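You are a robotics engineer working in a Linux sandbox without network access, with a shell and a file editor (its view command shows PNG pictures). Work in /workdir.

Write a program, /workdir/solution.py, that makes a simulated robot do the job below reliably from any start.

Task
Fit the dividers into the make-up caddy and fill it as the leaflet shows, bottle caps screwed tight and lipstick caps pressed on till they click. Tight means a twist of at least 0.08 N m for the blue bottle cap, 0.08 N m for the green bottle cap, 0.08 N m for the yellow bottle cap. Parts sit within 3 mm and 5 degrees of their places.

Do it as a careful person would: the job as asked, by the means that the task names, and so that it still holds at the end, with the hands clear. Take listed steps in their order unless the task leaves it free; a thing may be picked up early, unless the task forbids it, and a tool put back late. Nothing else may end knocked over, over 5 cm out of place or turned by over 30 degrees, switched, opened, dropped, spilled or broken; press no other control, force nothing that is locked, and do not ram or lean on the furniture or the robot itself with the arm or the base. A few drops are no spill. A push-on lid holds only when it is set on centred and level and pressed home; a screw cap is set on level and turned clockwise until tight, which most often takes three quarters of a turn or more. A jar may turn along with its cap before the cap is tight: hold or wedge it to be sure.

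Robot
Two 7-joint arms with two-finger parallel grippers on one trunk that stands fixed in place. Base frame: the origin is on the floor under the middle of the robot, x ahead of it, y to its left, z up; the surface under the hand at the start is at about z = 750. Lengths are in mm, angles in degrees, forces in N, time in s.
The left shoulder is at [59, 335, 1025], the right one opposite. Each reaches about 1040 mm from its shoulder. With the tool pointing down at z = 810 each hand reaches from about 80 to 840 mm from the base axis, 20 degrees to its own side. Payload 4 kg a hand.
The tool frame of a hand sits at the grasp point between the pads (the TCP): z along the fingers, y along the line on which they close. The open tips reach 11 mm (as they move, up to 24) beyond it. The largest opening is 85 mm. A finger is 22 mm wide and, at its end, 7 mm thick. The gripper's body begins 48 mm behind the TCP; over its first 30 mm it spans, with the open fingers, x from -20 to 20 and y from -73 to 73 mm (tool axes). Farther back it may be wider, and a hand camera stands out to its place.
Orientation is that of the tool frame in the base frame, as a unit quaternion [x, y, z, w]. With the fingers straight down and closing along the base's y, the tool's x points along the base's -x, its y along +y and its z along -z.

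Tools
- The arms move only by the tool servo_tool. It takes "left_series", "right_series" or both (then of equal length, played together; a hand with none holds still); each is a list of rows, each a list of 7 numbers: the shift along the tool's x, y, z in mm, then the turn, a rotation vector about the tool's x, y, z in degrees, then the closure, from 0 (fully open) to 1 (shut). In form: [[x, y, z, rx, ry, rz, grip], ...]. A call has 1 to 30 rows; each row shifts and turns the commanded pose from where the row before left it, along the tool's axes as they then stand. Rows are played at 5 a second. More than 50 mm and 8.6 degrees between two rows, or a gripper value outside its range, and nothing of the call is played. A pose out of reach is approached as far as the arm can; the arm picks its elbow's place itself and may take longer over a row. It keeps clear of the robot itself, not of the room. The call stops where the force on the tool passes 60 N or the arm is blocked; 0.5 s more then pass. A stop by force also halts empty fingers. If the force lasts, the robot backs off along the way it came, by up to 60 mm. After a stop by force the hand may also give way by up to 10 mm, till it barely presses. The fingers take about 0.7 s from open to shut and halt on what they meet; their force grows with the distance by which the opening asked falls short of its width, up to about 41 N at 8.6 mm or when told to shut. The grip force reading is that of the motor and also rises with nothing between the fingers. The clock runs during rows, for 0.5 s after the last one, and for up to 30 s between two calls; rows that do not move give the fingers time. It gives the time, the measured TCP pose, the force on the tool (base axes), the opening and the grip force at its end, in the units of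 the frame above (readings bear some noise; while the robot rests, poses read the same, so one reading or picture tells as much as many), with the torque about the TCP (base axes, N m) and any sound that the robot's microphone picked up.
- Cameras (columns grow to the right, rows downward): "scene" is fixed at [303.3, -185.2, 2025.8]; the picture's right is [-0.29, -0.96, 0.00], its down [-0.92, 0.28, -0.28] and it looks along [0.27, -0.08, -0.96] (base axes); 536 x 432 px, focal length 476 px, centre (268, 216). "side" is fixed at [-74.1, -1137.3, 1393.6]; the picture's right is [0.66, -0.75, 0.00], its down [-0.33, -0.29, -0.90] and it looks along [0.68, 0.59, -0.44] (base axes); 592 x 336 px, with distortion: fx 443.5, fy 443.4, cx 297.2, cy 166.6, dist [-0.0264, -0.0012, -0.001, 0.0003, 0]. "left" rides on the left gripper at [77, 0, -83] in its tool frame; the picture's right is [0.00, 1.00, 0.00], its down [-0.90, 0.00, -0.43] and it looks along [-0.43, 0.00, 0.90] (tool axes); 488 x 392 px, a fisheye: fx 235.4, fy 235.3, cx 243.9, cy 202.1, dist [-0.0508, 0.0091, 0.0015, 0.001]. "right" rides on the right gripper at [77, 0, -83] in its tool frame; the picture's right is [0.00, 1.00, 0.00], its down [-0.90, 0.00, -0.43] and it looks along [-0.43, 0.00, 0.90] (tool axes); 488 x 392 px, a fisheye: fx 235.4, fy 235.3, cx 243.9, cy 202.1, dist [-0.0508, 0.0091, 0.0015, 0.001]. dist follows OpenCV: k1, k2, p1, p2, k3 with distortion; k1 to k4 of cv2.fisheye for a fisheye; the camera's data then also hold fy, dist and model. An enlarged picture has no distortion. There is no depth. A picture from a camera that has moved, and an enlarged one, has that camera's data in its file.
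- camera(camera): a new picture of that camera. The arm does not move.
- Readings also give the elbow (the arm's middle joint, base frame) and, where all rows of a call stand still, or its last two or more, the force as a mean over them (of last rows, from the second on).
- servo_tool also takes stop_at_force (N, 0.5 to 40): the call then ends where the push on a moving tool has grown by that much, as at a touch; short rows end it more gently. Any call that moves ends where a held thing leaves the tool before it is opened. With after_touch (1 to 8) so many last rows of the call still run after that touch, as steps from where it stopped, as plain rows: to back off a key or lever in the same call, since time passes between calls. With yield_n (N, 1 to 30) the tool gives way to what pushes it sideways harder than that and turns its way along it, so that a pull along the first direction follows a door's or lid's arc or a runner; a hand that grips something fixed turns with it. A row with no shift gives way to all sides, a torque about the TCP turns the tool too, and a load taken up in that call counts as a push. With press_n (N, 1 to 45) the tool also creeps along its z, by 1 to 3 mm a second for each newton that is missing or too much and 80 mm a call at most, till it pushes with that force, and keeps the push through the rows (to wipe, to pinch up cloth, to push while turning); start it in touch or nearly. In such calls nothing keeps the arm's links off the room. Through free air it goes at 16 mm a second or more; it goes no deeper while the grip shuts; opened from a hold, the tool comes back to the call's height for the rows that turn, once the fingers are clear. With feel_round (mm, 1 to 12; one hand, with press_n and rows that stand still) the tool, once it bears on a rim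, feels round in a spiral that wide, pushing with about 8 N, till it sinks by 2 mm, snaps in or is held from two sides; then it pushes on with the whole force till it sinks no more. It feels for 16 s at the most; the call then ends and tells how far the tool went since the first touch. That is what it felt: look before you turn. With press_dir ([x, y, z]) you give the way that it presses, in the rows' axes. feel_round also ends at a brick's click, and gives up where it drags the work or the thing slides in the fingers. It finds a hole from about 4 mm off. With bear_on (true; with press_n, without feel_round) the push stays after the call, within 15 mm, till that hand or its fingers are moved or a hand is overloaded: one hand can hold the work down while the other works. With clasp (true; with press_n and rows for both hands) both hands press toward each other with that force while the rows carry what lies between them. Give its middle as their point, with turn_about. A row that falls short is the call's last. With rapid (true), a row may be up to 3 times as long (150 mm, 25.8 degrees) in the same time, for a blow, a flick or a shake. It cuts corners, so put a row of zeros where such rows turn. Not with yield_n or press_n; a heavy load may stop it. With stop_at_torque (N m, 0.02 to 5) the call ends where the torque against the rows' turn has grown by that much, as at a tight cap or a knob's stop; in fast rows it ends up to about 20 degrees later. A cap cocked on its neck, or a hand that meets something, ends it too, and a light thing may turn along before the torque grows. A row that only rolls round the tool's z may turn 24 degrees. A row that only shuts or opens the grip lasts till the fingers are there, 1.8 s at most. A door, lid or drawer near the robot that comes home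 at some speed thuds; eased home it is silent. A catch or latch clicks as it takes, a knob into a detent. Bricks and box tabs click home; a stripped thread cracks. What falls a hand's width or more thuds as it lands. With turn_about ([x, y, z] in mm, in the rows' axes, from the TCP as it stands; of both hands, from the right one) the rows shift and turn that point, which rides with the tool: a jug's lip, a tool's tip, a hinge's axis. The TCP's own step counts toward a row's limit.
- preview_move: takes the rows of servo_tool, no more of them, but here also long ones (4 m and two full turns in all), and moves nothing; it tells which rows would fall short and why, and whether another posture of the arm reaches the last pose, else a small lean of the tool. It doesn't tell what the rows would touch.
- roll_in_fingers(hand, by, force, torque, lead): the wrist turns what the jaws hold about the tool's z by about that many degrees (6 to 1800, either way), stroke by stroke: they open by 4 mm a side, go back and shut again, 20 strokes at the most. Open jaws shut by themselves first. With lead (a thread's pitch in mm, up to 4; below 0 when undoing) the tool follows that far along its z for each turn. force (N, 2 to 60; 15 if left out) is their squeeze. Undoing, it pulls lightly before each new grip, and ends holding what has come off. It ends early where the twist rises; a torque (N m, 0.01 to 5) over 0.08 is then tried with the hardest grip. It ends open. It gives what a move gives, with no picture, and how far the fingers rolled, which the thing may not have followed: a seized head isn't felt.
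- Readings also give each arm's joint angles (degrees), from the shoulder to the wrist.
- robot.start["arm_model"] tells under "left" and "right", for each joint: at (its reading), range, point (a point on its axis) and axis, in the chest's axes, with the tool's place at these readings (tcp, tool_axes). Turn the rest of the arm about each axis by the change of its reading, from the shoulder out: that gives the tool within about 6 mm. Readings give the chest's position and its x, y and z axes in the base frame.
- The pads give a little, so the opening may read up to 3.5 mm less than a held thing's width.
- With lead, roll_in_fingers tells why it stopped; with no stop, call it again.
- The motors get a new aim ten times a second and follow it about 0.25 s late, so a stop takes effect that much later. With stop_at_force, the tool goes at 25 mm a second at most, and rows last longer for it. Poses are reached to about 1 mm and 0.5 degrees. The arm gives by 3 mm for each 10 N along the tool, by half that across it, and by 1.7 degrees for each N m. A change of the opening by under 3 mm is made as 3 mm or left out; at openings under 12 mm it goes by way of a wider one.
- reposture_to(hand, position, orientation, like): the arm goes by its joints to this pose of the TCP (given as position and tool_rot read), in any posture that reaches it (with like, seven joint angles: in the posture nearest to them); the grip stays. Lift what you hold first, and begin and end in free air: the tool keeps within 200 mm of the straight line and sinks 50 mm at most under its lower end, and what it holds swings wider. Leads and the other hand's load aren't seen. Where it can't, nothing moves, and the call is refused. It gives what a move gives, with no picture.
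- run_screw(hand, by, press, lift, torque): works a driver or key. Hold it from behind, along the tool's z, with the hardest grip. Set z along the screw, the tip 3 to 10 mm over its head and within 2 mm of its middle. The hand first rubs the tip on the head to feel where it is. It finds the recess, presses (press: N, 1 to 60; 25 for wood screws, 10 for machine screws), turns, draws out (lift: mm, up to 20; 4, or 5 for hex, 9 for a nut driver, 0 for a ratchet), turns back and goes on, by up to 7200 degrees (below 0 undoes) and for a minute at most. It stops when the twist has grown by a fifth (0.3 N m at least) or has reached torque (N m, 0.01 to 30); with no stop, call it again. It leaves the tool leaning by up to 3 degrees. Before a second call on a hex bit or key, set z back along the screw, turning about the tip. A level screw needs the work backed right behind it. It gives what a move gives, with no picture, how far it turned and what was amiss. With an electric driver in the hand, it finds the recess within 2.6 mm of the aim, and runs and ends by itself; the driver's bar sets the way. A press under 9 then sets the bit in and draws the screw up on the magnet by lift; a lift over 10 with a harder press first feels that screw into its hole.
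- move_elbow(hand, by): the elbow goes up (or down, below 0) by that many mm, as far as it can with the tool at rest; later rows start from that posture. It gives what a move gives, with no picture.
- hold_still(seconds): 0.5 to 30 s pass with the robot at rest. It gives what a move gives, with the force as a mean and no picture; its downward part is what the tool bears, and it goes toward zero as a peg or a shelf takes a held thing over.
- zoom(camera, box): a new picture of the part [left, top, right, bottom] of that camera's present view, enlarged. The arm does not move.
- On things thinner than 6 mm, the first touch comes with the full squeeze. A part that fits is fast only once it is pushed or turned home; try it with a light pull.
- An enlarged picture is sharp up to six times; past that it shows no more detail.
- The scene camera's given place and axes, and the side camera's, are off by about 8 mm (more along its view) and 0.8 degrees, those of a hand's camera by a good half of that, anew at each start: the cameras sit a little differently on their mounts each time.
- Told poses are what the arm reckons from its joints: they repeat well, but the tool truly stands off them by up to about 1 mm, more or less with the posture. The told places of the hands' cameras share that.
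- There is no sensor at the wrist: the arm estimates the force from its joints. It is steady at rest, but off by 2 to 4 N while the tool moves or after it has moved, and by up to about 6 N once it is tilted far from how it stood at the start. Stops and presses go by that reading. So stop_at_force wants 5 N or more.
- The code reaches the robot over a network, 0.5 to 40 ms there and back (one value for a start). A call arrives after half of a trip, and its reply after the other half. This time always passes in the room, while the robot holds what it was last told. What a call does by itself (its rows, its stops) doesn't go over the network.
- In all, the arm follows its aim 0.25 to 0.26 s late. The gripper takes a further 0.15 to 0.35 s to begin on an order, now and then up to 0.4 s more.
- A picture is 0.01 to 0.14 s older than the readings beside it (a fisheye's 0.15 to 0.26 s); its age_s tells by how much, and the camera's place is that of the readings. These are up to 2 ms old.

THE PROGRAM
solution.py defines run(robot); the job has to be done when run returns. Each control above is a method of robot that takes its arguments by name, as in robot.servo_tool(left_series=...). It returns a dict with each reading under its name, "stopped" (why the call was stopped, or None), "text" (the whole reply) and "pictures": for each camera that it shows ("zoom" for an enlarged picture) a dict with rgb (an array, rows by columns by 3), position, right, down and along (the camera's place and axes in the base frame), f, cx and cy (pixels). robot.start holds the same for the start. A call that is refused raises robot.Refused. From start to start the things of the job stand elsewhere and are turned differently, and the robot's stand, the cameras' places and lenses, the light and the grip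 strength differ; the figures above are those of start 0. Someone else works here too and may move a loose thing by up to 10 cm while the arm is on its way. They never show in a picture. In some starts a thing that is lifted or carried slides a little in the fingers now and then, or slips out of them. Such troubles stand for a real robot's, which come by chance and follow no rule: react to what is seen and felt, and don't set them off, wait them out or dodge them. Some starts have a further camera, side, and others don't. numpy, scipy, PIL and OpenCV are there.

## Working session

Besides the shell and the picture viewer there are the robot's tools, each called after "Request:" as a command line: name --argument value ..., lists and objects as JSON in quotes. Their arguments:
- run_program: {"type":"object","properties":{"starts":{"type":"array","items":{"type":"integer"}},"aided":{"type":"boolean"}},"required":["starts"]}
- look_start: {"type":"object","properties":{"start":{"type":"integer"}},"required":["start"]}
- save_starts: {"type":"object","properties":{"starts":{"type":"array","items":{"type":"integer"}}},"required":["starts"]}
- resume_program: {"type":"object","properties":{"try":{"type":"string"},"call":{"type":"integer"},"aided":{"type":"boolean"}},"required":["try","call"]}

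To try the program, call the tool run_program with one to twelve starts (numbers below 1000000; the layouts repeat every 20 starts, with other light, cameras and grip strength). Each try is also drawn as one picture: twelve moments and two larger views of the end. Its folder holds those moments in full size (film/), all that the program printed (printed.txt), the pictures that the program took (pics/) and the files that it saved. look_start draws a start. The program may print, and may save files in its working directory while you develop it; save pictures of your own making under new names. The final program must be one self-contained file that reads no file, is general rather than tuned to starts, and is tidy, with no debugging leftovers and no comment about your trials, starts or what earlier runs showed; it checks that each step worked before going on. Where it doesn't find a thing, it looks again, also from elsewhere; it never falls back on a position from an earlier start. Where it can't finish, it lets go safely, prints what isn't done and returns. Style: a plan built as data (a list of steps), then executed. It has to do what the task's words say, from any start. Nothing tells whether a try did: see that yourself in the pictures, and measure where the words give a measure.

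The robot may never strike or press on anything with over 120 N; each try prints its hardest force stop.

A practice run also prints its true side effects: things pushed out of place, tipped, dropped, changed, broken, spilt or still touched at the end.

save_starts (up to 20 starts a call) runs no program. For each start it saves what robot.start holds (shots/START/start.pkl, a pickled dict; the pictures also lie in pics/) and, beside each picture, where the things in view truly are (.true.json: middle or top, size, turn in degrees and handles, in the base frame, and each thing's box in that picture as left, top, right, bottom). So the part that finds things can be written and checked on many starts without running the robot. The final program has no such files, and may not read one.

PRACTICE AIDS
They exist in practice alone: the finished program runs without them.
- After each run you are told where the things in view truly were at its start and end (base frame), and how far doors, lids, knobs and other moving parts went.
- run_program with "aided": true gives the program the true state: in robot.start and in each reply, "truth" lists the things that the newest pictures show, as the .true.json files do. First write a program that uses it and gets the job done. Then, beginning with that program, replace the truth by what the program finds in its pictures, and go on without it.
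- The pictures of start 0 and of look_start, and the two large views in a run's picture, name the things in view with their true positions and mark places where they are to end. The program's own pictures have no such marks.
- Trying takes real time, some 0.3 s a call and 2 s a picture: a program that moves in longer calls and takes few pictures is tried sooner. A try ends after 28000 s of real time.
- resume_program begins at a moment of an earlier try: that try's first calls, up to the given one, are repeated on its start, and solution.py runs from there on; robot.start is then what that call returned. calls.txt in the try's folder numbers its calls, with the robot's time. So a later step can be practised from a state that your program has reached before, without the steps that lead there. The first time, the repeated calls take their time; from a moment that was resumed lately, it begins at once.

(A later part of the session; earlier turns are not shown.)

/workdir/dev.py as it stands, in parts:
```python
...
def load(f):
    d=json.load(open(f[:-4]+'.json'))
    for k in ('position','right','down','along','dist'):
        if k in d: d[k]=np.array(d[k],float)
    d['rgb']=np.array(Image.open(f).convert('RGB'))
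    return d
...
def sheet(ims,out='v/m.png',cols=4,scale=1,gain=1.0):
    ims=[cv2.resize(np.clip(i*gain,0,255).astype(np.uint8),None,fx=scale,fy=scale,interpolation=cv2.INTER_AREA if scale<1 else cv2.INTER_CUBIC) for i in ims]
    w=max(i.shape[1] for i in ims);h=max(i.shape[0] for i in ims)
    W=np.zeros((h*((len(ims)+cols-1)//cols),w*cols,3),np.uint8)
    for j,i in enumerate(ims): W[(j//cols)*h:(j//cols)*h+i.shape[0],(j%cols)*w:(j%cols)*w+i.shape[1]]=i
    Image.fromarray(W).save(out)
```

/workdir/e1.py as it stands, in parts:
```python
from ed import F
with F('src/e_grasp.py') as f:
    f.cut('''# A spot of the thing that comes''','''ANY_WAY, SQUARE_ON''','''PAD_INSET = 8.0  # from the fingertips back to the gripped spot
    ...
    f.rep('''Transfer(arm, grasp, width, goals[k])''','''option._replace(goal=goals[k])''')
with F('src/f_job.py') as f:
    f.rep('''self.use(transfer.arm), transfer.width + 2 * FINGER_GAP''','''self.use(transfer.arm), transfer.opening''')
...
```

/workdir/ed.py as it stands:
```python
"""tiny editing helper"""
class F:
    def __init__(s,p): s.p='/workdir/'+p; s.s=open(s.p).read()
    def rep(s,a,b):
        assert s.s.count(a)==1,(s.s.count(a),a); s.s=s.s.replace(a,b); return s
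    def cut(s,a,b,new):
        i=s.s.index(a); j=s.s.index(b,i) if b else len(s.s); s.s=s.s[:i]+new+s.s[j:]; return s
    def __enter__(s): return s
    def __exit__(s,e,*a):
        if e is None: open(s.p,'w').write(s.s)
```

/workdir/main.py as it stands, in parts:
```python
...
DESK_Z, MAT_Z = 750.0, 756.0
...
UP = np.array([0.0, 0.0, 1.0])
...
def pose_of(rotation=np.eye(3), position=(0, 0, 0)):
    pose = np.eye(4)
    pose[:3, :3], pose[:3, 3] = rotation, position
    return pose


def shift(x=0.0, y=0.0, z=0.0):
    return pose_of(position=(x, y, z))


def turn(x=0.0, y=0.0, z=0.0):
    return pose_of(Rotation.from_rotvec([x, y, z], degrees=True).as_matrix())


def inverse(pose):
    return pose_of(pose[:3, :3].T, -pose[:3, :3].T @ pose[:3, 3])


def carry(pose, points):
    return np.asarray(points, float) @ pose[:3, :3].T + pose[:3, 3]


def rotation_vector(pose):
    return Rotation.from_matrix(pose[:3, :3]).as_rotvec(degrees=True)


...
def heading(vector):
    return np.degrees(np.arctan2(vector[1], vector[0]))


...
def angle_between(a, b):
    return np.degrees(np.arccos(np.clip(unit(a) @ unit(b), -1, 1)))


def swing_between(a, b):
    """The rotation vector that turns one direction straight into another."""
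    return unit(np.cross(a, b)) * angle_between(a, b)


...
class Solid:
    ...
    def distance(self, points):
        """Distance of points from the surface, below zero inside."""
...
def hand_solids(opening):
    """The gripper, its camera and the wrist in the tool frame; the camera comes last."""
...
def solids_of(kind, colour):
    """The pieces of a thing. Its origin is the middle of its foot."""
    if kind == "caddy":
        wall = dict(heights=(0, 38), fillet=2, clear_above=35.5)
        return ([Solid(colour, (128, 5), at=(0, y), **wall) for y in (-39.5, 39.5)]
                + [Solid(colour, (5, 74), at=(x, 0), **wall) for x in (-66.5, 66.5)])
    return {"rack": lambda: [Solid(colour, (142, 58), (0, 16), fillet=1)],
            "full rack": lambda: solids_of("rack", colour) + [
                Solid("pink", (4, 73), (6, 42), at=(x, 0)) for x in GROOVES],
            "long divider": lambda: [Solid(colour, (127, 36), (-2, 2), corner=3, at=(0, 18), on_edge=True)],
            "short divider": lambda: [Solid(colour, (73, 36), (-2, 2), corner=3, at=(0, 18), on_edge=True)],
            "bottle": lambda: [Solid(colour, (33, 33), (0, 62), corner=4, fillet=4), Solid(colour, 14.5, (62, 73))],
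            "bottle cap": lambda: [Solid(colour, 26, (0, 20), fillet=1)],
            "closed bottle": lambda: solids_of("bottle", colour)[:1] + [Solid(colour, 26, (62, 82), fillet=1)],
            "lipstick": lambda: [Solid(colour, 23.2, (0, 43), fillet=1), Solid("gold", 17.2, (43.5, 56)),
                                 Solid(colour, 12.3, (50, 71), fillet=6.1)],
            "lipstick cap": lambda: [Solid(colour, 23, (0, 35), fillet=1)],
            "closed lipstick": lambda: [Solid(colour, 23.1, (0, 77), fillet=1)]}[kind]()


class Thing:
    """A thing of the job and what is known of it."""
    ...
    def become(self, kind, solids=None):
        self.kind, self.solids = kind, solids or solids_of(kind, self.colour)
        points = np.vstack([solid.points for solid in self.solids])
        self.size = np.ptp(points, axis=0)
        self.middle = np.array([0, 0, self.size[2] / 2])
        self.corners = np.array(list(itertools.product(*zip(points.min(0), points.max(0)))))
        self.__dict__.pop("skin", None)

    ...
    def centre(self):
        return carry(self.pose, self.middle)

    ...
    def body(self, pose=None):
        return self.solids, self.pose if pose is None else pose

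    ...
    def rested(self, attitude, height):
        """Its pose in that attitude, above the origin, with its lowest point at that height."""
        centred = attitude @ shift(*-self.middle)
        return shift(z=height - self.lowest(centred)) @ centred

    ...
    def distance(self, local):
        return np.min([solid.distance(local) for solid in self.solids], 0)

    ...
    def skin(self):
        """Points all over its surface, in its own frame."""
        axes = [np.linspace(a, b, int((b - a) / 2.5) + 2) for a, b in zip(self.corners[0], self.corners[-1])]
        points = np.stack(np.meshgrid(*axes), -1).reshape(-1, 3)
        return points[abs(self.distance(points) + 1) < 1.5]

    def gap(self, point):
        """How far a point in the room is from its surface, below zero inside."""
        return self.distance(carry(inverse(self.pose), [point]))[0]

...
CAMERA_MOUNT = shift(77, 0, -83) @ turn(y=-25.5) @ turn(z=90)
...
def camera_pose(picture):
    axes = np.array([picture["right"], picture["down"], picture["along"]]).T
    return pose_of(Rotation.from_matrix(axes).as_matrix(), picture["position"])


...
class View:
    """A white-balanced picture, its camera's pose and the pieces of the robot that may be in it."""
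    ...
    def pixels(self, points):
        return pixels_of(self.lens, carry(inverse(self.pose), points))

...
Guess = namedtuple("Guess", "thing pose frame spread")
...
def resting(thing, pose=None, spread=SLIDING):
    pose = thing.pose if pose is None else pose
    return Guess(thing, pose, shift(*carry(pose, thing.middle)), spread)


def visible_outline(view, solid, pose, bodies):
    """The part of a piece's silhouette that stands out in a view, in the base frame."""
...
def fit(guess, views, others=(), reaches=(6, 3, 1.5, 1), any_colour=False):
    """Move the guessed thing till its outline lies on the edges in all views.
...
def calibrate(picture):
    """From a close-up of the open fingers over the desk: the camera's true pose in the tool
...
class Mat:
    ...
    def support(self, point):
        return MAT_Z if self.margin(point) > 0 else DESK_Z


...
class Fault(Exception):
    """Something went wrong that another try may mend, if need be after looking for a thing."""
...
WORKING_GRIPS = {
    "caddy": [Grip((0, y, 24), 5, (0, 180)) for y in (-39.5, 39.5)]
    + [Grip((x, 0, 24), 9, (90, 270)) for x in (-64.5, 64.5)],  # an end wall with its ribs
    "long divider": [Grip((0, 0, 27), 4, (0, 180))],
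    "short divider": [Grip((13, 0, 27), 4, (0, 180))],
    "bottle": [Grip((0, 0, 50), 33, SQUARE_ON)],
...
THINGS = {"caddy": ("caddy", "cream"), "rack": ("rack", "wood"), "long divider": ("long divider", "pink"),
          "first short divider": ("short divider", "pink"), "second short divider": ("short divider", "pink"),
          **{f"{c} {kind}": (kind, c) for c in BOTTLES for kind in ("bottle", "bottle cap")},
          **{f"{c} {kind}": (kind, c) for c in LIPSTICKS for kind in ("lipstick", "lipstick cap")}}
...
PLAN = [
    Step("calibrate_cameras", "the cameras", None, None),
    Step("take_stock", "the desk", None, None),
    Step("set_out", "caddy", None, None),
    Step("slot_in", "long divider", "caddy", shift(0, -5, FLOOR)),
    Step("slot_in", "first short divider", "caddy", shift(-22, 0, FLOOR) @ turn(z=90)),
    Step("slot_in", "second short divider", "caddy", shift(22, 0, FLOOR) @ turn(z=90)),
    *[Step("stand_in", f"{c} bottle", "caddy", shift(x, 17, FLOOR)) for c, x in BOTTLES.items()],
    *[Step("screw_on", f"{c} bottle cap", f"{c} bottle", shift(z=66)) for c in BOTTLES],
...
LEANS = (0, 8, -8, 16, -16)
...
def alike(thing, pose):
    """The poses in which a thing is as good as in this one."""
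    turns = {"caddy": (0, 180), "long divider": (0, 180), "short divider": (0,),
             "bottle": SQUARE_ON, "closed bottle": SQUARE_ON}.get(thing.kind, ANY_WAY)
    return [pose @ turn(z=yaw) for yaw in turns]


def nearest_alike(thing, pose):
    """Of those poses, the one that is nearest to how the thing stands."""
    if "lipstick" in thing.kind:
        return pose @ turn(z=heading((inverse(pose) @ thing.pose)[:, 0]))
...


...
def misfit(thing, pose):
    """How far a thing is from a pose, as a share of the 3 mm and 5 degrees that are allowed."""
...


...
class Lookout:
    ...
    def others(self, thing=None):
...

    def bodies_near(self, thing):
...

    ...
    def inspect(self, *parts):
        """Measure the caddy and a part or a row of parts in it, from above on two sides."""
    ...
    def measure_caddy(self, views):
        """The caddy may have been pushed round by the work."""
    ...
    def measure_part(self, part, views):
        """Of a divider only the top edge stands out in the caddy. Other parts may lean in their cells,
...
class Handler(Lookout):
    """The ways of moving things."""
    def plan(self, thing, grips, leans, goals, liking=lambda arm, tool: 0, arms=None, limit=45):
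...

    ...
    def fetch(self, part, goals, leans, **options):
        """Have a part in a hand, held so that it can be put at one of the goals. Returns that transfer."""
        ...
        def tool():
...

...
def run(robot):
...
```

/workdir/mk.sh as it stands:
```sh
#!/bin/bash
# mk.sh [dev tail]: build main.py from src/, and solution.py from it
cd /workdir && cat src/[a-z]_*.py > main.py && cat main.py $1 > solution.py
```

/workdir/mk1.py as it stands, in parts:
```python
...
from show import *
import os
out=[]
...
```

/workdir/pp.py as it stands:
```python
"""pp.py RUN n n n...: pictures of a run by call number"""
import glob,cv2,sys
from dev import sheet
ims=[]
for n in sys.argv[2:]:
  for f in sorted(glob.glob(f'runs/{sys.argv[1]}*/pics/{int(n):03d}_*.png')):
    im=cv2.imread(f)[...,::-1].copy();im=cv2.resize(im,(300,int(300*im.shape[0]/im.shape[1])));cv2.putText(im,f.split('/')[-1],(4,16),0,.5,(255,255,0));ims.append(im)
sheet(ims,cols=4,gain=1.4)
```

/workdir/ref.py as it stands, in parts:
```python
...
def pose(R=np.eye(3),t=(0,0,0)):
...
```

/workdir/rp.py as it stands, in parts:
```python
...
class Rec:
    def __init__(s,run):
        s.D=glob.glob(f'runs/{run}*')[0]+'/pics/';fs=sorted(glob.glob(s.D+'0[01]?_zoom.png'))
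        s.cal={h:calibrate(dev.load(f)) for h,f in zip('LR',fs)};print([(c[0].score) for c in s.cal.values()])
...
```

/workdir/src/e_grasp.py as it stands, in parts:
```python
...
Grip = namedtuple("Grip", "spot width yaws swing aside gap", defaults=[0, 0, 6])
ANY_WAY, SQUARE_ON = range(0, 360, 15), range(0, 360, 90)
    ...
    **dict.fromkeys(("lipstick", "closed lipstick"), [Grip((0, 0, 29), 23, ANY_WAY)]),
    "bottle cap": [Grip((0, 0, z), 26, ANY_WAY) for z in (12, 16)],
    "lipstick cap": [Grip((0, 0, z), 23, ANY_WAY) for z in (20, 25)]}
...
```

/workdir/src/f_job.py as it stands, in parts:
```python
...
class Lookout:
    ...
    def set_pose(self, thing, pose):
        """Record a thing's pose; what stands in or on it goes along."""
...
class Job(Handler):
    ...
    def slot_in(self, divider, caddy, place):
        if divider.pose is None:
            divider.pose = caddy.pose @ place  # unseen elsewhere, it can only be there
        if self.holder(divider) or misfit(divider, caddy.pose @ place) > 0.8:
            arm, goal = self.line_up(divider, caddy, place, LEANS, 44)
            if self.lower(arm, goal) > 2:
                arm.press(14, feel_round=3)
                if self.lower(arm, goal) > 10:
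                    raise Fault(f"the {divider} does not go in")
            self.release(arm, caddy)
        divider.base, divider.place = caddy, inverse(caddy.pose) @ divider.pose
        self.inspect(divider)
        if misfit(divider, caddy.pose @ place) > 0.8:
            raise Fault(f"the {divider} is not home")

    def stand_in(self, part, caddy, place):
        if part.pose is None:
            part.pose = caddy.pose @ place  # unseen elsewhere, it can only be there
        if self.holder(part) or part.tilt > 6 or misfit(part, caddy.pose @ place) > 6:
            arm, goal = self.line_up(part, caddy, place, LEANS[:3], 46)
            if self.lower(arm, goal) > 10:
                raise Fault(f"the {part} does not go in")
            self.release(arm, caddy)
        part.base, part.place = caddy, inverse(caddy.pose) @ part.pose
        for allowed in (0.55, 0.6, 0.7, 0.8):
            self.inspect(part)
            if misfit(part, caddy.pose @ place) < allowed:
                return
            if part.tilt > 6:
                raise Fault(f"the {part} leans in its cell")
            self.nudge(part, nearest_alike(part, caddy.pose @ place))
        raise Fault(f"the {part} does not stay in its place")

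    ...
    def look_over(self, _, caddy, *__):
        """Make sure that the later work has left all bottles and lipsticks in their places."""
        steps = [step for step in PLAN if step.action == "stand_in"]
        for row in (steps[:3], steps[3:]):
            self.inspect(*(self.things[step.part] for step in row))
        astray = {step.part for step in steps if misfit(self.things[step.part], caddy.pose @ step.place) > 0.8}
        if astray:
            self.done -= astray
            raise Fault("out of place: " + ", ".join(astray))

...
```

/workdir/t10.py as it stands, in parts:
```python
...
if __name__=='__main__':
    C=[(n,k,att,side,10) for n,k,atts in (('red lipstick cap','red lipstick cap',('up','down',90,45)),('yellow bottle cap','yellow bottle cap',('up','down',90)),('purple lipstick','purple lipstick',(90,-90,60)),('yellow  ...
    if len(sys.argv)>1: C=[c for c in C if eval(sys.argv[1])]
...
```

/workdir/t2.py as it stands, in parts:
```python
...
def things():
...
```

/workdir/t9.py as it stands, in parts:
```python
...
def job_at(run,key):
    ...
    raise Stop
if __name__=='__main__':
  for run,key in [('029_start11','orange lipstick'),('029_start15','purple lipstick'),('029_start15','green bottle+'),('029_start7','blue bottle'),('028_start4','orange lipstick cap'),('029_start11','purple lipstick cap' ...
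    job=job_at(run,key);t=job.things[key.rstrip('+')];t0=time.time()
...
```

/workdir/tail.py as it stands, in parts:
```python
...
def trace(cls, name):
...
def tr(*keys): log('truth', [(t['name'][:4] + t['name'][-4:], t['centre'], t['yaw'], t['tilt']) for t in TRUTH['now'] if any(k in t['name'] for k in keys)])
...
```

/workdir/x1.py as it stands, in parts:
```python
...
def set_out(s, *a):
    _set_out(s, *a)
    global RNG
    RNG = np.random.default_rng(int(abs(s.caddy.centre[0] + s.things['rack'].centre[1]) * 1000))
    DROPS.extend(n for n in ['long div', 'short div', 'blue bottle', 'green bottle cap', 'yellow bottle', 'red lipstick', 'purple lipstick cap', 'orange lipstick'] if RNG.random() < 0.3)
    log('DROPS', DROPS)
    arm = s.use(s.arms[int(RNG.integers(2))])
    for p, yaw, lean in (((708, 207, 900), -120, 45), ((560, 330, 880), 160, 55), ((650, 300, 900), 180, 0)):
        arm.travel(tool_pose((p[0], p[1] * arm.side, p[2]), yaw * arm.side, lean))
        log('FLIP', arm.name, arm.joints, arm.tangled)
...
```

View /workdir/runs/049_start419/film.png

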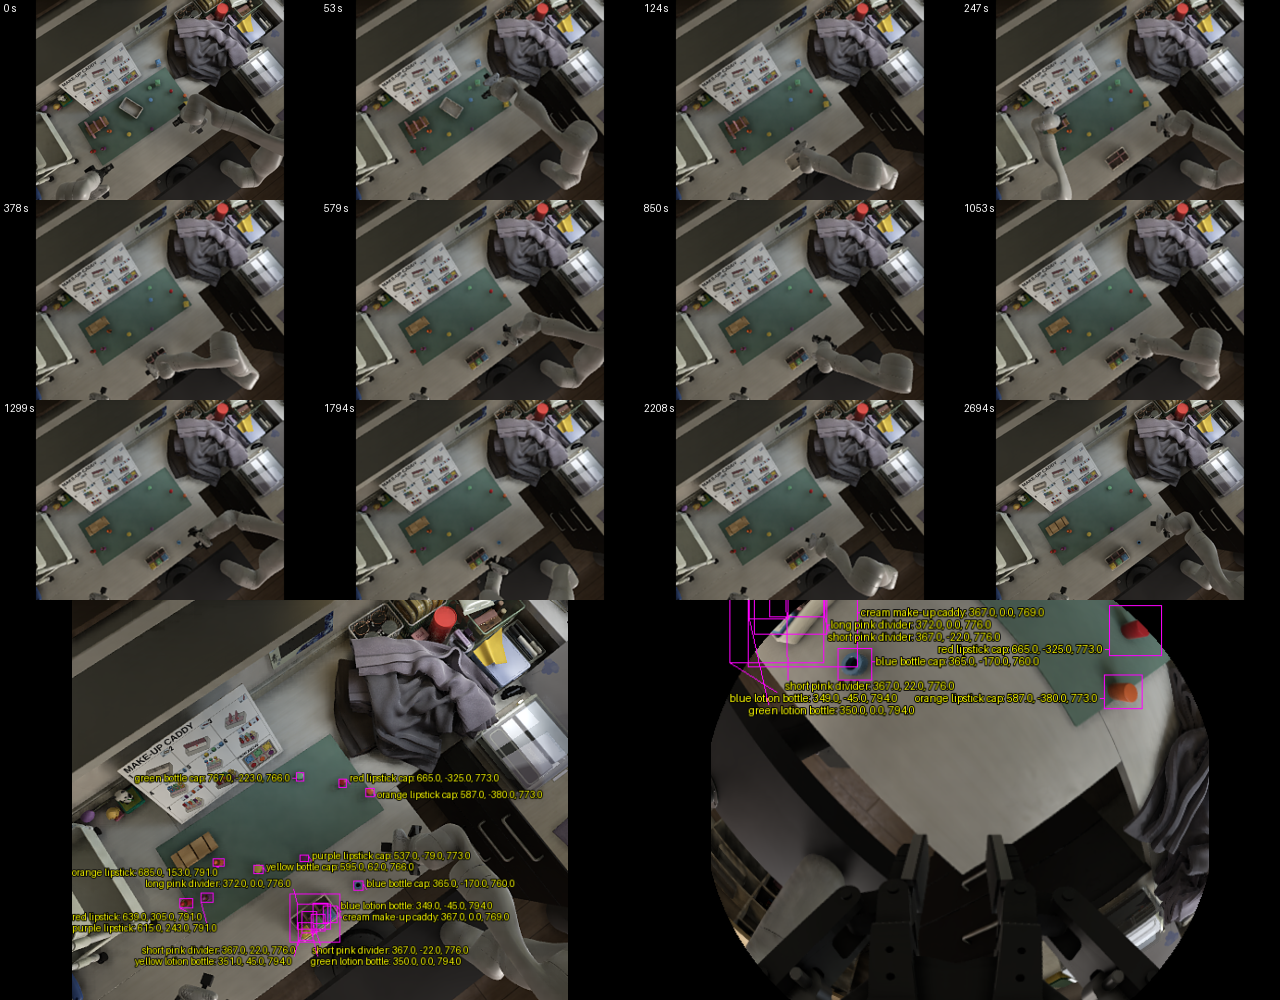

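```bash
cd /workdir; ls runs/049_start419/pics/*.png | sed 's/.*\///; s/.png//' | awk -F_ '$1+0>380 && $1+0<482' | sort -n| tr '\n' ' '; sed -i 's/sheet(ims,cols=4,gain=1.4)/sheet(ims,cols=6 if len(ims)>12 else 4,gain=1.4,scale=0.66 if len(ims)>12 else 1)/' pp.py; python3 pp.py 049_start419 482 485 488 492 500 508 511 514 517 521 528 548 552 555 558 562 569 578 581 584 587 590 599 607 610 613 616 619 628 636
```

```text
385_zoom 393_zoom 396_zoom 399_zoom 403_zoom 406_zoom 412_right 416_right 419_right 422_zoom 425_zoom 428_zoom 431_zoom 436_zoom 443_zoom 451_zoom 454_zoom 457_zoom 460_zoom 464_zoom 471_zoom 479_zoom 
```

View /workdir/v/m.png

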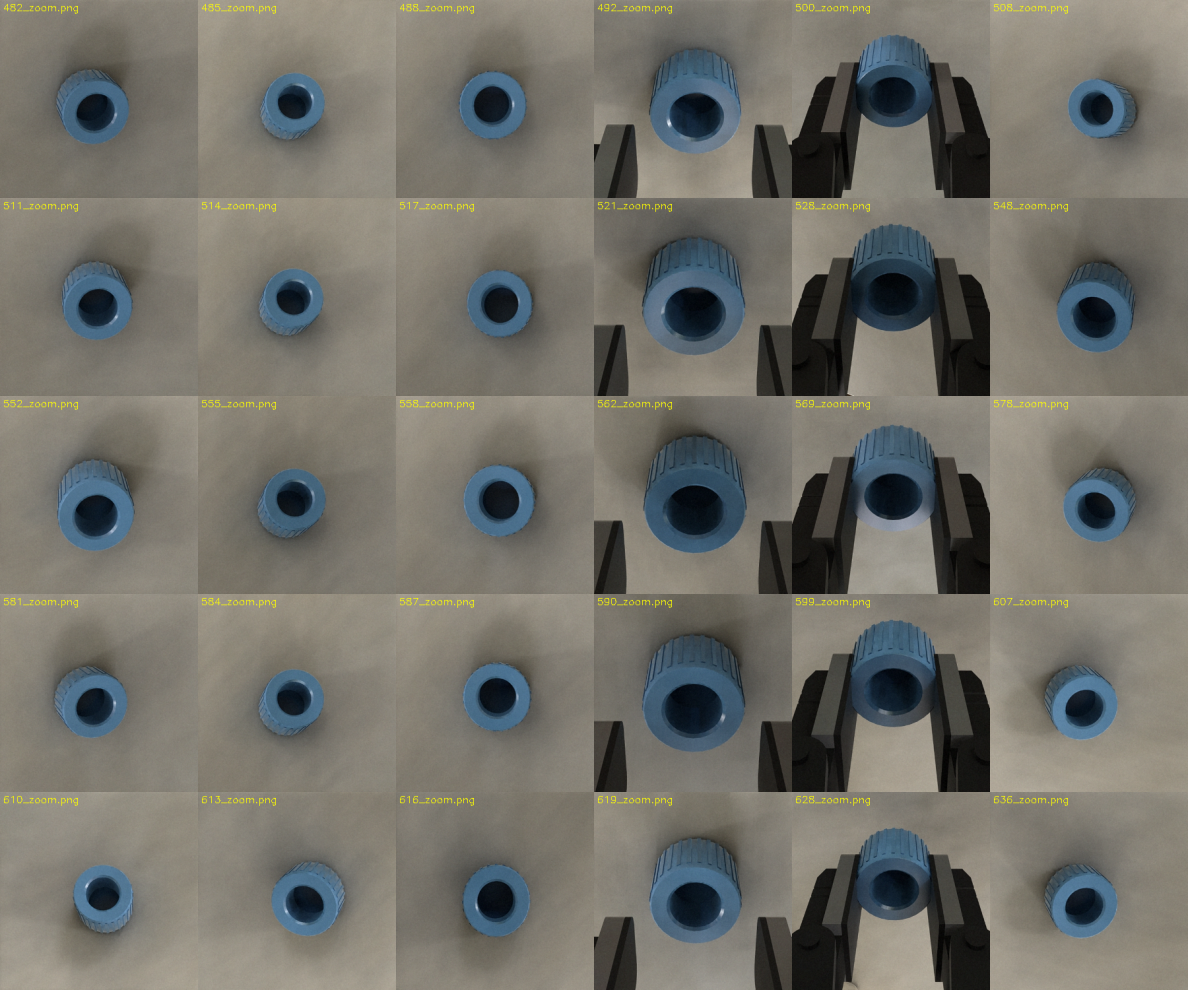

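```bash
cd /workdir; nproc; cat > t23.py <<'E'
"""offline: does fetch get each part from each resting attitude to its working grip?"""
exec(open('t9.py').read().split("if __name__")[0])
import builtins
log=lambda *a,**k: None
class Sim(Exception): pass
def prepare(run,key):
    job=job_at(run,key)
    for t in job.things.values(): t.fumbled=[]
    for a in job.arms: a.tangled=False; a.missed=[]
    job.trace=[]
    def take(t,tr,*a):
        if tr is None: raise Fault('no way')
        job.trace.append(f"{tr.arm.name[0]}{round(angle_between((t.pose@tr.grasp)[:3,2],-UP))}>{round(angle_between((tr.goal@tr.grasp)[:3,2],-UP))}:t{round(angle_between(tr.goal[:3,2],UP))}")
        job.cur=t; return tr.arm
    def put_down(arm,goal): job.cur.pose=goal
    def hand_over(d,first,goals):
        d.pose=first.goal
        second=Handler.plan(job,d,WORKING_GRIPS,[0],goals,arms=[a for a in job.arms if a is not first.arm])
        job.trace.append('pass' if second else 'NOPASS'); return second
    job.take,job.put_down,job.hand_over=take,put_down,hand_over
    job.plan=lambda *a,**k: Handler.plan(job,*a,**k)
    return job
up=np.eye(4);down=turn(x=180);lie=turn(x=90);lie2=turn(x=-90);end=turn(y=90);end2=turn(y=-90)
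CASES={'bc':('blue bottle cap',None,dict(down=down,lie=lie)),'lc':('red lipstick cap',None,dict(down=down,lie=lie)),
 'b':('blue bottle',None,dict(lie=lie)),'l':('red lipstick',None,dict(lie=lie)),
 'cb':('blue bottle','closed bottle',dict(lie=lie,down=down)),'cl':('red lipstick','closed lipstick',dict(lie=lie,down=down)),
 'ld':('long divider',None,dict(lie=lie,lie2=lie2,down=down,up=up)),'sd':('first short divider',None,dict(lie=lie,lie2=lie2,down=down,up=up,end=end,end2=end2))}
rng=np.random.default_rng(int(sys.argv[2]) if len(sys.argv)>2 else 0)
for c in sys.argv[1].split(','):
    name,kind,atts=CASES[c]
    job=prepare('046_start240',name);t=job.things[name]
    if kind: t.become(kind)
    step=next(s for s in PLAN if s.part==name);base=job.things[step.base]
    leans={'slot_in':LEANS,'stand_in':LEANS[:3]}.get(step.action,[0])
    for an,att in atts.items():
        res=[]
        for spot in [(365,-170),(400,200),(560,-60),(700,120),(770,-250)]:
            for _ in range(50):
                p=np.r_[spot+rng.uniform(-25,25,2)*(1+_/10),0]
                if all(o.gap(p+770*UP)>35+t.size.max()/2 for o in job.others(t)): break
            t.pose=shift(*p)@t.rested(turn(z=rng.uniform(0,360))@att,job.mat.support(p));t.checked=True;job.trace=[];t0=time.time()
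            try: Handler.fetch(job,t,alike(t,base.pose@step.place),leans); r='ok'
            except Fault as f: r='FAIL'
            res.append(f"{r} {' '.join(job.trace)} ({time.time()-t0:.0f}s)")
        print(c,an,' | '.join(res),flush=True)
E
(timeout 550 python3 t23.py bc,lc 2>&1 | grep -v '^\[' > v/a.txt &  timeout 550 python3 t23.py b,l,cb,cl 2>&1 | grep -v '^\[' > v/b.txt & timeout 550 python3 t23.py ld,sd 2>&1 | grep -v '^\[' > v/c.txt; wait); cat v/a.txt v/b.txt v/c.txt | cut -c1-330
```

```text
2
bc down FAIL r0>0:t180 r0>0:t180 r0>0:t180 r0>0:t180 (121s) | FAIL l0>0:t180 l0>0:t180 l0>0:t180 l0>0:t180 (63s) | FAIL r0>0:t180 r0>0:t180 r0>0:t180 r0>0:t180 (87s) | FAIL l0>0:t180 l0>0:t180 l0>0:t180 l0>0:t180 (89s) | FAIL r20>20:t180 r0>0:t180 r0>0:t180 r0>0:t180 (66s)
bc lie ok r30>60:t0 r0>0:t0 (1s) | ok l30>60:t0 l0>0:t0 (1s) | ok r50>40:t0 r0>0:t0 (3s) | ok l10>10:t90 l30>60:t0 l0>0:t0 (5s) | ok r30>60:t0 r0>0:t0 (1s)
lc down ok r60>30:t90 r30>60:t0 r0>0:t0 (11s) | ok l60>30:t90 l30>60:t0 l0>0:t0 (12s) | ok r60>30:t90 r30>60:t0 r0>0:t0 (12s) | ok l60>30:t90 l30>60:t0 l0>0:t0 (11s) | ok r60>30:t90 r30>60:t0 r0>0:t0 (6s)
lc lie ok r0>0:t90 r30>60:t0 r0>0:t0 (5s) | ok l20>70:t0 l0>0:t0 (3s) | ok r20>70:t0 r0>0:t0 (2s) | ok l20>70:t0 l0>0:t0 (2s) | ok r10>10:t90 r30>60:t0 r0>0:t0 (4s)
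b lie ok r20>70:t0 r0>0:t0 (1s) | ok l20>70:t0 l0>0:t0 (0s) | ok r20>70:t0 r0>0:t0 (1s) | ok l30>30:t90 l20>70:t0 l0>0:t0 (2s) | ok r40>50:t0 r0>0:t0 (1s)
l lie ok r20>70:t0 r0>0:t0 (2s) | ok l20>70:t0 l0>0:t0 (2s) | ok r20>70:t0 r0>0:t0 (1s) | ok r20>20:t90 r20>70:t0 r0>0:t0 (5s) | ok r30>60:t0 r0>0:t0 (2s)
cb lie ok r20>70:t0 r0>0:t0 (2s) | ok l0>0:t90 l20>70:t0 l0>0:t0 (2s) | ok r20>70:t0 r0>0:t0 (2s) | ok l40>50:t0 l0>0:t0 (1s) | ok r10>10:t90 r20>70:t0 r0>0:t0 (2s)
cb down ok r50>40:t90 r20>70:t0 r0>0:t0 (4s) | ok l50>40:t90 l20>70:t0 l0>0:t0 (3s) | ok r50>40:t90 r20>70:t0 r0>0:t0 (4s) | ok r50>40:t90 r20>70:t0 r0>0:t0 (4s) | ok r50>40:t90 r20>70:t0 r0>0:t0 (4s)
cl lie ok r20>70:t0 r0>0:t0 (3s) | ok l20>70:t0 l0>0:t0 (2s) | ok r20>70:t0 r0>0:t0 (3s) | ok l40>50:t0 l0>0:t0 (3s) | ok r20>20:t90 r20>70:t0 r0>0:t0 (6s)
cl down ok r60>30:t90 r20>70:t0 r0>0:t0 (11s) | ok l60>30:t90 l20>70:t0 l0>0:t0 (8s) | ok r60>30:t90 r20>70:t0 r0>0:t0 (11s) | ok l50>40:t90 l20>70:t0 l0>0:t0 (10s) | ok r60>30:t90 r20>70:t0 r0>0:t0 (7s)
ld lie ok pass (0s) | ok pass (0s) | ok pass (0s) | FAIL  (4s) | ok r30>30:t90 pass (2s)
ld lie2 ok pass (0s) | ok pass (0s) | ok pass (0s) | ok pass (0s) | FAIL  (5s)
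ld down FAIL r0>45:t135 r45>45:t135 r45>45:t135 r45>45:t135 (30s) | FAIL l0>45:t135 l45>45:t135 l45>45:t135 l45>45:t135 (27s) | FAIL r0>45:t135 r45>45:t135 r45>45:t135 r45>45:t135 (22s) | FAIL r0>45:t135 r45>45:t135 r45>45:t135 r45>45:t135 (21s) | FAIL r20>48:t135 r45>45:t135 r45>45:t135 r45>45:t135 (11s)
ld up ok r0>0:t0 (0s) | ok l0>0:t0 (0s) | ok r0>0:t0 (0s) | ok l20>48:t45 l45>0:t0 (2s) | ok r30>52:t45 r45>0:t0 (1s)
sd lie ok pass (0s) | ok pass (0s) | ok pass (0s) | ok pass (0s) | ok pass (0s)
sd lie2 ok pass (0s) | ok pass (0s) | ok pass (0s) | ok pass (0s) | FAIL  (1s)
sd down FAIL r0>45:t135 r45>45:t135 r45>45:t135 r45>45:t135 (9s) | FAIL l0>45:t135 l45>45:t135 l45>45:t135 l45>45:t135 (10s) | FAIL l0>45:t135 l45>45:t135 l45>45:t135 l45>45:t135 (13s) | FAIL l0>45:t135 l45>45:t135 l45>45:t135 l45>45:t135 (9s) | FAIL  (1s)
sd up ok r0>0:t0 (0s) | ok l0>0:t0 (0s) | ok r0>0:t0 (0s) | ok l0>0:t0 (0s) | ok r20>48:t45 r45>0:t0 (2s)
sd end FAIL r50>57:t135 r45>45:t135 r45>45:t135 r45>45:t135 (26s) | ok pass (0s) | ok r50>57:t45 r46>8:t0 (14s) | FAIL l50>57:t135 l45>45:t135 l45>45:t135 l45>45:t135 (21s) | ok r60>30:t90 pass (4s)
sd end2 ok pass (0s) | ok r60>30:t90 pass (6s) | ok r60>30:t90 pass (5s) | ok l60>30:t90 pass (2s) | ok l60>30:t90 pass (2s)
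```

```bash
cd /workdir; python3 - <<'E'
from ed import F
with F('src/e_grasp.py') as f:
    f.rep('''"bottle cap": [Grip((0, 0, z), 26, ANY_WAY) for z in (12, 16)],''','''"bottle cap": [Grip((0, 0, z), 26, ANY_WAY) for z in (4, 8, 12, 16)],''')
with F('t23.py') as f:
    f.rep("def put_down(arm,goal): job.cur.pose=goal","""def put_down(arm,goal):
        t=job.cur;t.pose=goal
        if 'divider' in t.kind and 20<t.tilt<160:
            flat=turn(*swing_between(goal[:3,1]*np.sign(goal[2,1]),UP))@pose_of(goal[:3,:3])
            t.pose=shift(*t.centre[:2])@t.rested(flat,DESK_Z)""")
    f.rep("""            t.pose=shift(*p)@t.rested(turn(z=rng.uniform(0,360))@att,job.mat.support(p));""","""            for _ in range(200):
                t.pose=shift(*p+np.r_[rng.uniform(-1,1,2)*_/2,0])@t.rested(turn(z=rng.uniform(0,360))@att,job.mat.support(p))
                sk=carry(t.pose,t.skin[::3])
                if all(o.distance(carry(inverse(o.pose),sk)).min()>float(os.environ.get('GAP',1)) for o in job.others(t)): break
            p0=t.pose;near=min(o.distance(carry(inverse(o.pose),sk)).min() for o in job.others(t))
            """)
    f.rep("except Fault as f: r='FAIL'","except Fault as f: r=f'FAIL {carry(p0,t.middle).round()} yaw {heading(p0[:,0]):.0f} near {near:.0f}'")
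    f.rep("import builtins","import os")
E
./mk.sh; (timeout 560 python3 t23.py bc,b,l 1 2>&1 | grep -v '^\[' > v/a.txt &  timeout 560 python3 t23.py ld,sd 1 2>&1 | grep -v '^\[' > v/c.txt; wait); cat v/a.txt v/c.txt | cut -c1-330
```

```text
bc down ok r60>30:t90 r30>60:t0 r0>0:t0 (23s) | ok l60>30:t90 l30>60:t0 l0>0:t0 (18s) | ok r60>30:t90 r30>60:t0 r0>0:t0 (20s) | ok r60>30:t90 r30>60:t0 r0>0:t0 (19s) | ok r60>30:t90 r30>60:t0 r0>0:t0 (12s)
bc lie ok r0>0:t90 r30>60:t0 r0>0:t0 (9s) | ok l30>60:t0 l0>0:t0 (2s) | ok r50>40:t0 r0>0:t0 (5s) | ok l0>0:t90 l30>60:t0 l0>0:t0 (10s) | ok r20>20:t90 r30>60:t0 r0>0:t0 (8s)
b lie ok r0>0:t90 r20>70:t0 r0>0:t0 (1s) | ok l20>70:t0 l0>0:t0 (0s) | ok l20>70:t0 l0>0:t0 (1s) | ok l0>0:t90 l20>70:t0 l0>0:t0 (1s) | ok r20>20:t90 r20>70:t0 r0>0:t0 (1s)
l lie ok r20>70:t0 r0>0:t0 (1s) | ok l20>70:t0 l0>0:t0 (1s) | ok r20>70:t0 r0>0:t0 (1s) | ok l20>20:t90 l20>70:t0 l0>0:t0 (3s) | ok r10>10:t90 r20>70:t0 r0>0:t0 (2s)
ld lie ok pass (0s) | ok pass (0s) | ok pass (0s) | ok pass (0s) | ok pass (0s)
ld lie2 ok pass (0s) | ok pass (0s) | ok pass (0s) | ok pass (0s) | FAIL [ 878. -216.  752.] yaw -61 near 76  (2s)
ld down ok r0>45:t135 pass (3s) | ok l0>45:t135 pass (4s) | ok r0>45:t135 pass (4s) | ok r0>45:t135 pass (4s) | FAIL [ 865. -167.  768.] yaw 96 near 82  (2s)
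ld up ok r0>0:t0 (0s) | ok l0>0:t0 (0s) | ok r0>0:t0 (0s) | FAIL [797. 248. 774.] yaw -89 near 6  (2s) | ok r40>57:t45 pass (2s)
sd lie ok pass (0s) | ok pass (0s) | ok pass (0s) | ok pass (0s) | ok r30>30:t90 pass (1s)
sd lie2 ok pass (0s) | ok pass (0s) | ok pass (0s) | ok pass (0s) | ok r30>30:t90 pass (1s)
sd down ok r0>45:t135 pass (2s) | ok l0>45:t135 pass (2s) | ok l0>45:t135 pass (4s) | ok l10>46:t135 pass (3s) | ok r30>52:t135 pass (2s)
sd up ok r0>0:t0 (0s) | ok l0>0:t0 (0s) | ok l0>0:t0 (0s) | ok l0>0:t0 (0s) | ok r20>48:t45 pass (2s)
sd end ok pass (0s) | ok pass (0s) | ok pass (0s) | ok l60>30:t90 pass (4s) | ok r50>57:t45 pass (2s)
sd end2 ok pass (0s) | ok pass (0s) | ok pass (0s) | ok l60>30:t90 pass (5s) | ok r60>30:t90 pass (4s)
```

```bash
cd /workdir; L=$(ls runs/049_start403/pics/*_zoom.png | sed 's/.*\///; s/_zoom.png//' | sort -n | awk '$1+0>60 && $1+0<260' | tr '\n' ' '); echo $L; python3 pp.py 049_start403 $L
```

```text
066 070 077 086 087 090 091 103 107 112 120 121 124 125 136 137 141 142 150 154 159 176 193 196 199 202 207 214 215 219 220 229 232 236 239 247 248 251 252
```

View /workdir/v/m.png

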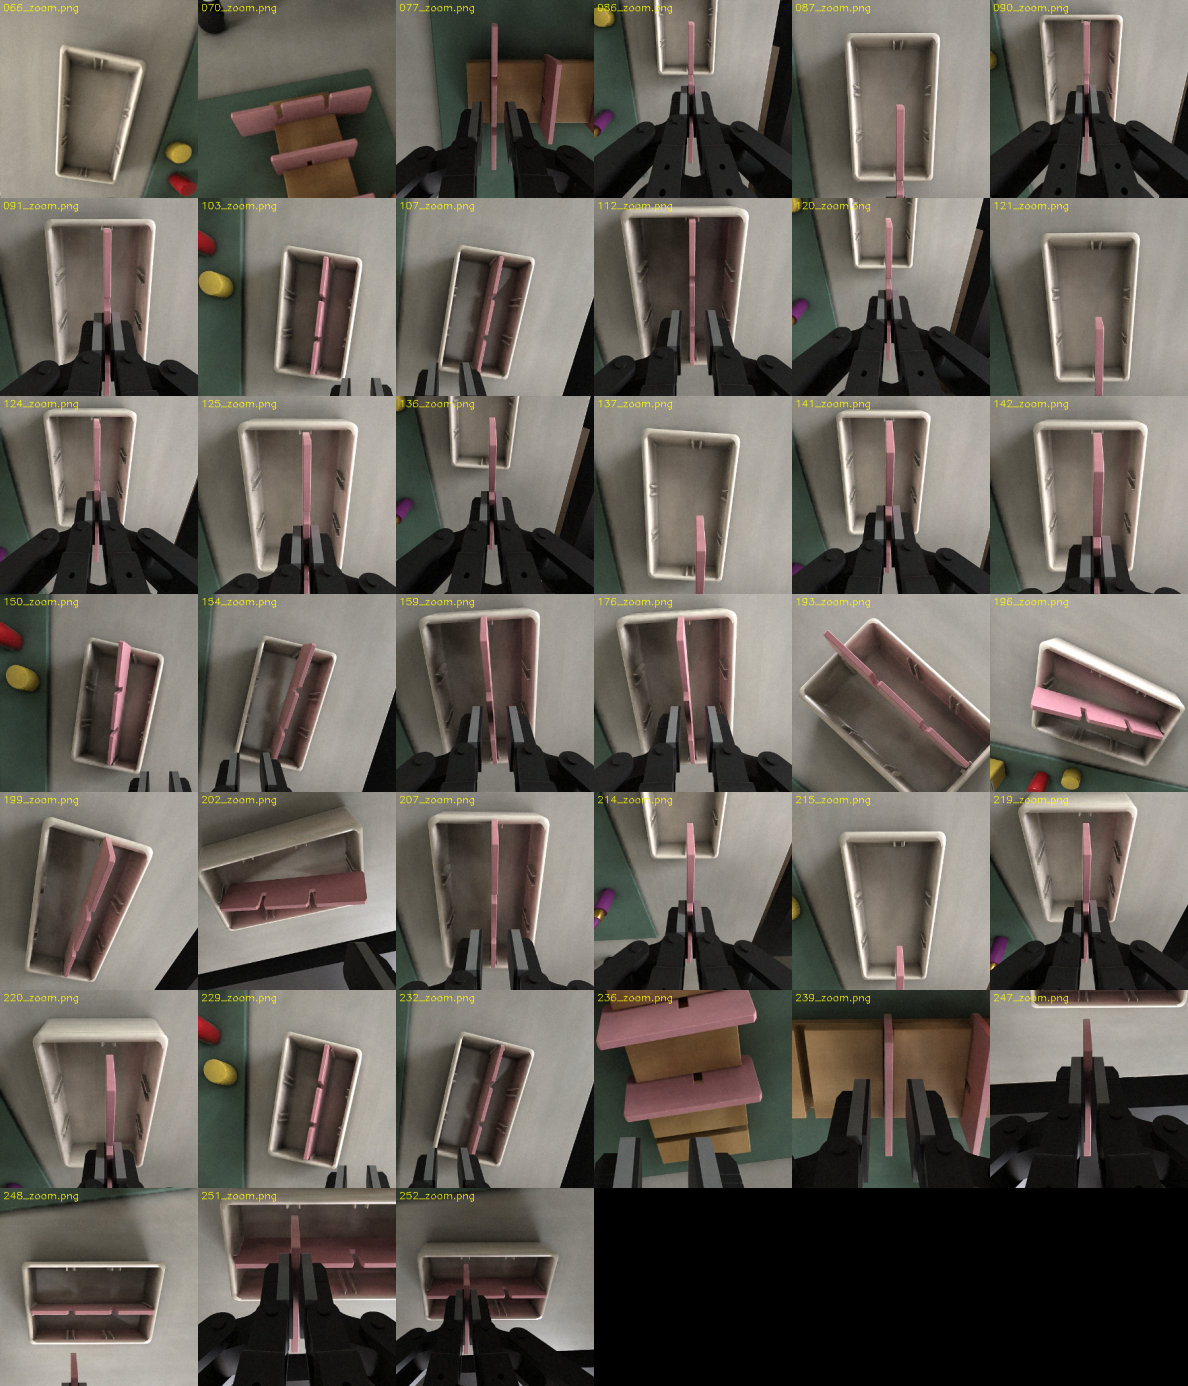

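```bash
cd /workdir; cat > t24.py <<'E'
"""offline: redo inspect() on pictures of a clean run. t24.py RUN part x y yaw n1 n2"""
import sys,glob
exec(open('main.py').read())
from dev import load,sheet
def setup(run):
    d=glob.glob(f'runs/{run}*')[0];cal={}
    zs=sorted(glob.glob(d+'/pics/*_zoom.png'),key=lambda f:int(f.split('/')[-1].split('_')[0]))
    for name,f in zip(('left','right'),zs): cal[name]=calibrate(load(f))
    return d,cal
def view(d,cal,n,arm):
    p=load(glob.glob(f'{d}/pics/{n:03d}_*.png')[0]);tool=camera_pose(p)@inverse(CAMERA_MOUNT)
    return View(p,tool@cal[arm][0].pose,cal[arm][1],[(hand_solids(16)[:-1],tool)])
if __name__=='__main__':
  d,cal=setup('049_start403');print([round(c[0].score,2) for c in cal.values()]);ims=[]
  for ns in ((103,107),(229,232)):
    vs=[view(d,cal,n,'left') for n in ns]
    c=Thing('caddy','cream');c.pose=shift(365,0,DESK_Z)@turn(z=-90)
    t=Thing('long divider','pink');t.pose=c.pose@PLAN[3].place
    m=fit(resting(c),vs,[t.body()]);c.pose=m.pose;print(c.centre.round(1),round(heading(c.pose[:,0]),1),m.score)
    t.pose=c.pose@PLAN[3].place
    top=Thing(t.kind,t.colour);top.solids[0].clear_above=30
    m=fit(Guess(top,t.pose,t.pose@shift(z=36),(1,2,3,0.01,1.5,3)),vs,[c.body()]);t.pose=m.pose
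    e=inverse(c.pose@PLAN[3].place)@t.pose;print(ns,round(m.score,2),e[:3,3].round(1),rotation_vector(e).round(1),round(misfit(t,c.pose@PLAN[3].place),2))
    for v in vs:
        im=cv2.resize(v.lens['rgb'],None,fx=1.3,fy=1.3)
        for th in (top,):
            P,_=visible_outline(v,th.solids[0],t.pose,[top.body(t.pose),c.body()])
            for u in v.pixels(P)*1.3: cv2.circle(im,tuple(u.astype(int).tolist()),1,(0,255,0),-1)
        h,w=im.shape[:2];ims.append(im[h//6:,w//3:w*9//10])
  sheet(ims,cols=4,gain=1.3)
E
python3 t24.py
```

```text
[np.float64(1.0), np.float64(1.0)]
[361.2   5.1 769. ] -89.2 0.9038461538461539
(103, 107) 0.92 [-0.1  0.3 -0.9] [ 0.  -0.1 -0.1] 0.33
[367.9   5.7 769. ] -93.3 0.9041095890410958
(229, 232) 0.93 [ 0.1  0.3 -0.3] [ 0.  -0.1 -0.1] 0.14
```

View /workdir/v/m.png

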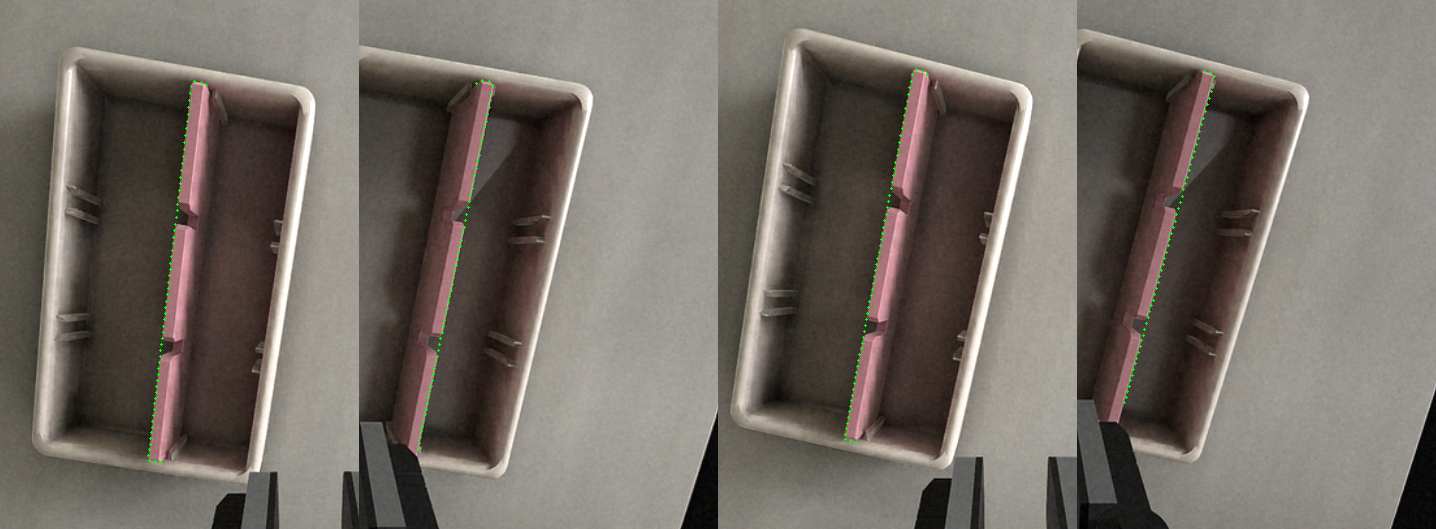

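```bash
cd /workdir; cat > t25.py <<'E'
"""offline: the final look of a clean run, refitted"""
from t24 import *
def final(run,cx,cy,yaw):
    d,cal=setup(run)
    ns=sorted(int(f.split('/')[-1].split('_')[0]) for f in glob.glob(d+'/pics/*_zoom.png'))[-4:]
    class L(Lookout):
        def __init__(s):
            s.arms=[];s.things={n:Thing(*w) for n,w in THINGS.items() if 'cap' not in n and n!='rack'};s.caddy=s.things['caddy']
    j=L();j.caddy.pose=shift(cx,cy,DESK_Z)@turn(z=yaw)
    for s in PLAN:
        if s.base=='caddy' and s.place is not None:
            t=j.things[s.part];t.base=j.caddy;t.place=s.place;t.pose=j.caddy.pose@s.place
            if s.action=='stand_in': t.become('closed '+t.kind)
    steps=[s for s in PLAN if s.action=='stand_in'];out=[]
    for row,nn in ((steps[:3],ns[:2]),(steps[3:],ns[2:])):
        best=None
        for arms in itertools.product(('left','right'),repeat=2):
            vs=[view(d,cal,n,a) for n,a in zip(nn,arms)];m=fit(resting(j.caddy),vs,j.bodies_near(j.caddy))
            sc=m.score-np.linalg.norm(m.pose[:2,3]-(cx,cy))/20
            if best is None or sc>best[0]: best=sc,vs,arms
        j.measure_caddy(best[1])
        for s in row:
            t=j.things[s.part];j.measure_part(t,best[1]);e=inverse(nearest_alike(t,j.caddy.pose@s.place))@t.pose
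            out.append(f"{s.part.split()[0]} {t.centre[:2].round(1)} {np.linalg.norm(e[:3,3]):.1f}")
    print(run,j.caddy.centre[:2].round(1),round(heading(j.caddy.pose[:,0]),1),'; '.join(out))
for a in [('049_start405',364,4,-93),('049_start409',366,0,90),('049_start306',359,-2,87)]: final(*a)
E
python3 t25.py
```

```text
049_start405 [363.3   2.9] -92.5 blue [382.4  45.7] 0.6; green [380.6   2. ] 0.5; yellow [378.8 -43.2] 1.6; red [343.7  48.7] 0.9; orange [340.1   4.3] 1.3; purple [339.2 -39.3] 0.8
049_start409 [ 3.658e+02 -2.000e-01] 89.8 blue [349.1 -45.6] 1.3; green [349.5  -0.7] 0.6; yellow [349.2  43.9] 0.2; red [389.  -44.6] 1.3; orange [387.4   0.5] 0.8; purple [388.7  43.3] 0.9
049_start306 [360.   -1.4] 86.7 blue [339.7 -44.7] 0.7; green [342.4  -0.8] 0.7; yellow [345.2  43.7] 0.4; red [380.2 -46.7] 0.8; orange [383.1  -3.7] 1.5; purple [385.5  40.8] 1.0
```

```bash
cd /workdir; python3 - <<'E'
from ed import F
with F('src/f_job.py') as f:
    f.rep('''        divider.base, divider.place = caddy, inverse(caddy.pose) @ divider.pose
        self.inspect(divider)
''','''        divider.base = caddy
        self.set_pose(divider, nearest_alike(divider, caddy.pose @ place))
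        self.inspect(divider)
''')
    f.rep("for allowed in (0.55, 0.6, 0.7, 0.8):","for allowed in (0.55, 0.6, 0.65, 0.7):")
    f.rep("caddy.pose @ step.place) > 0.8}","caddy.pose @ step.place) > 0.7}")
E
./mk.sh; awk 'length>120' solution.py | head; python3 -c "import ast;ast.parse(open('solution.py').read())"
```

```text
(no output)
```

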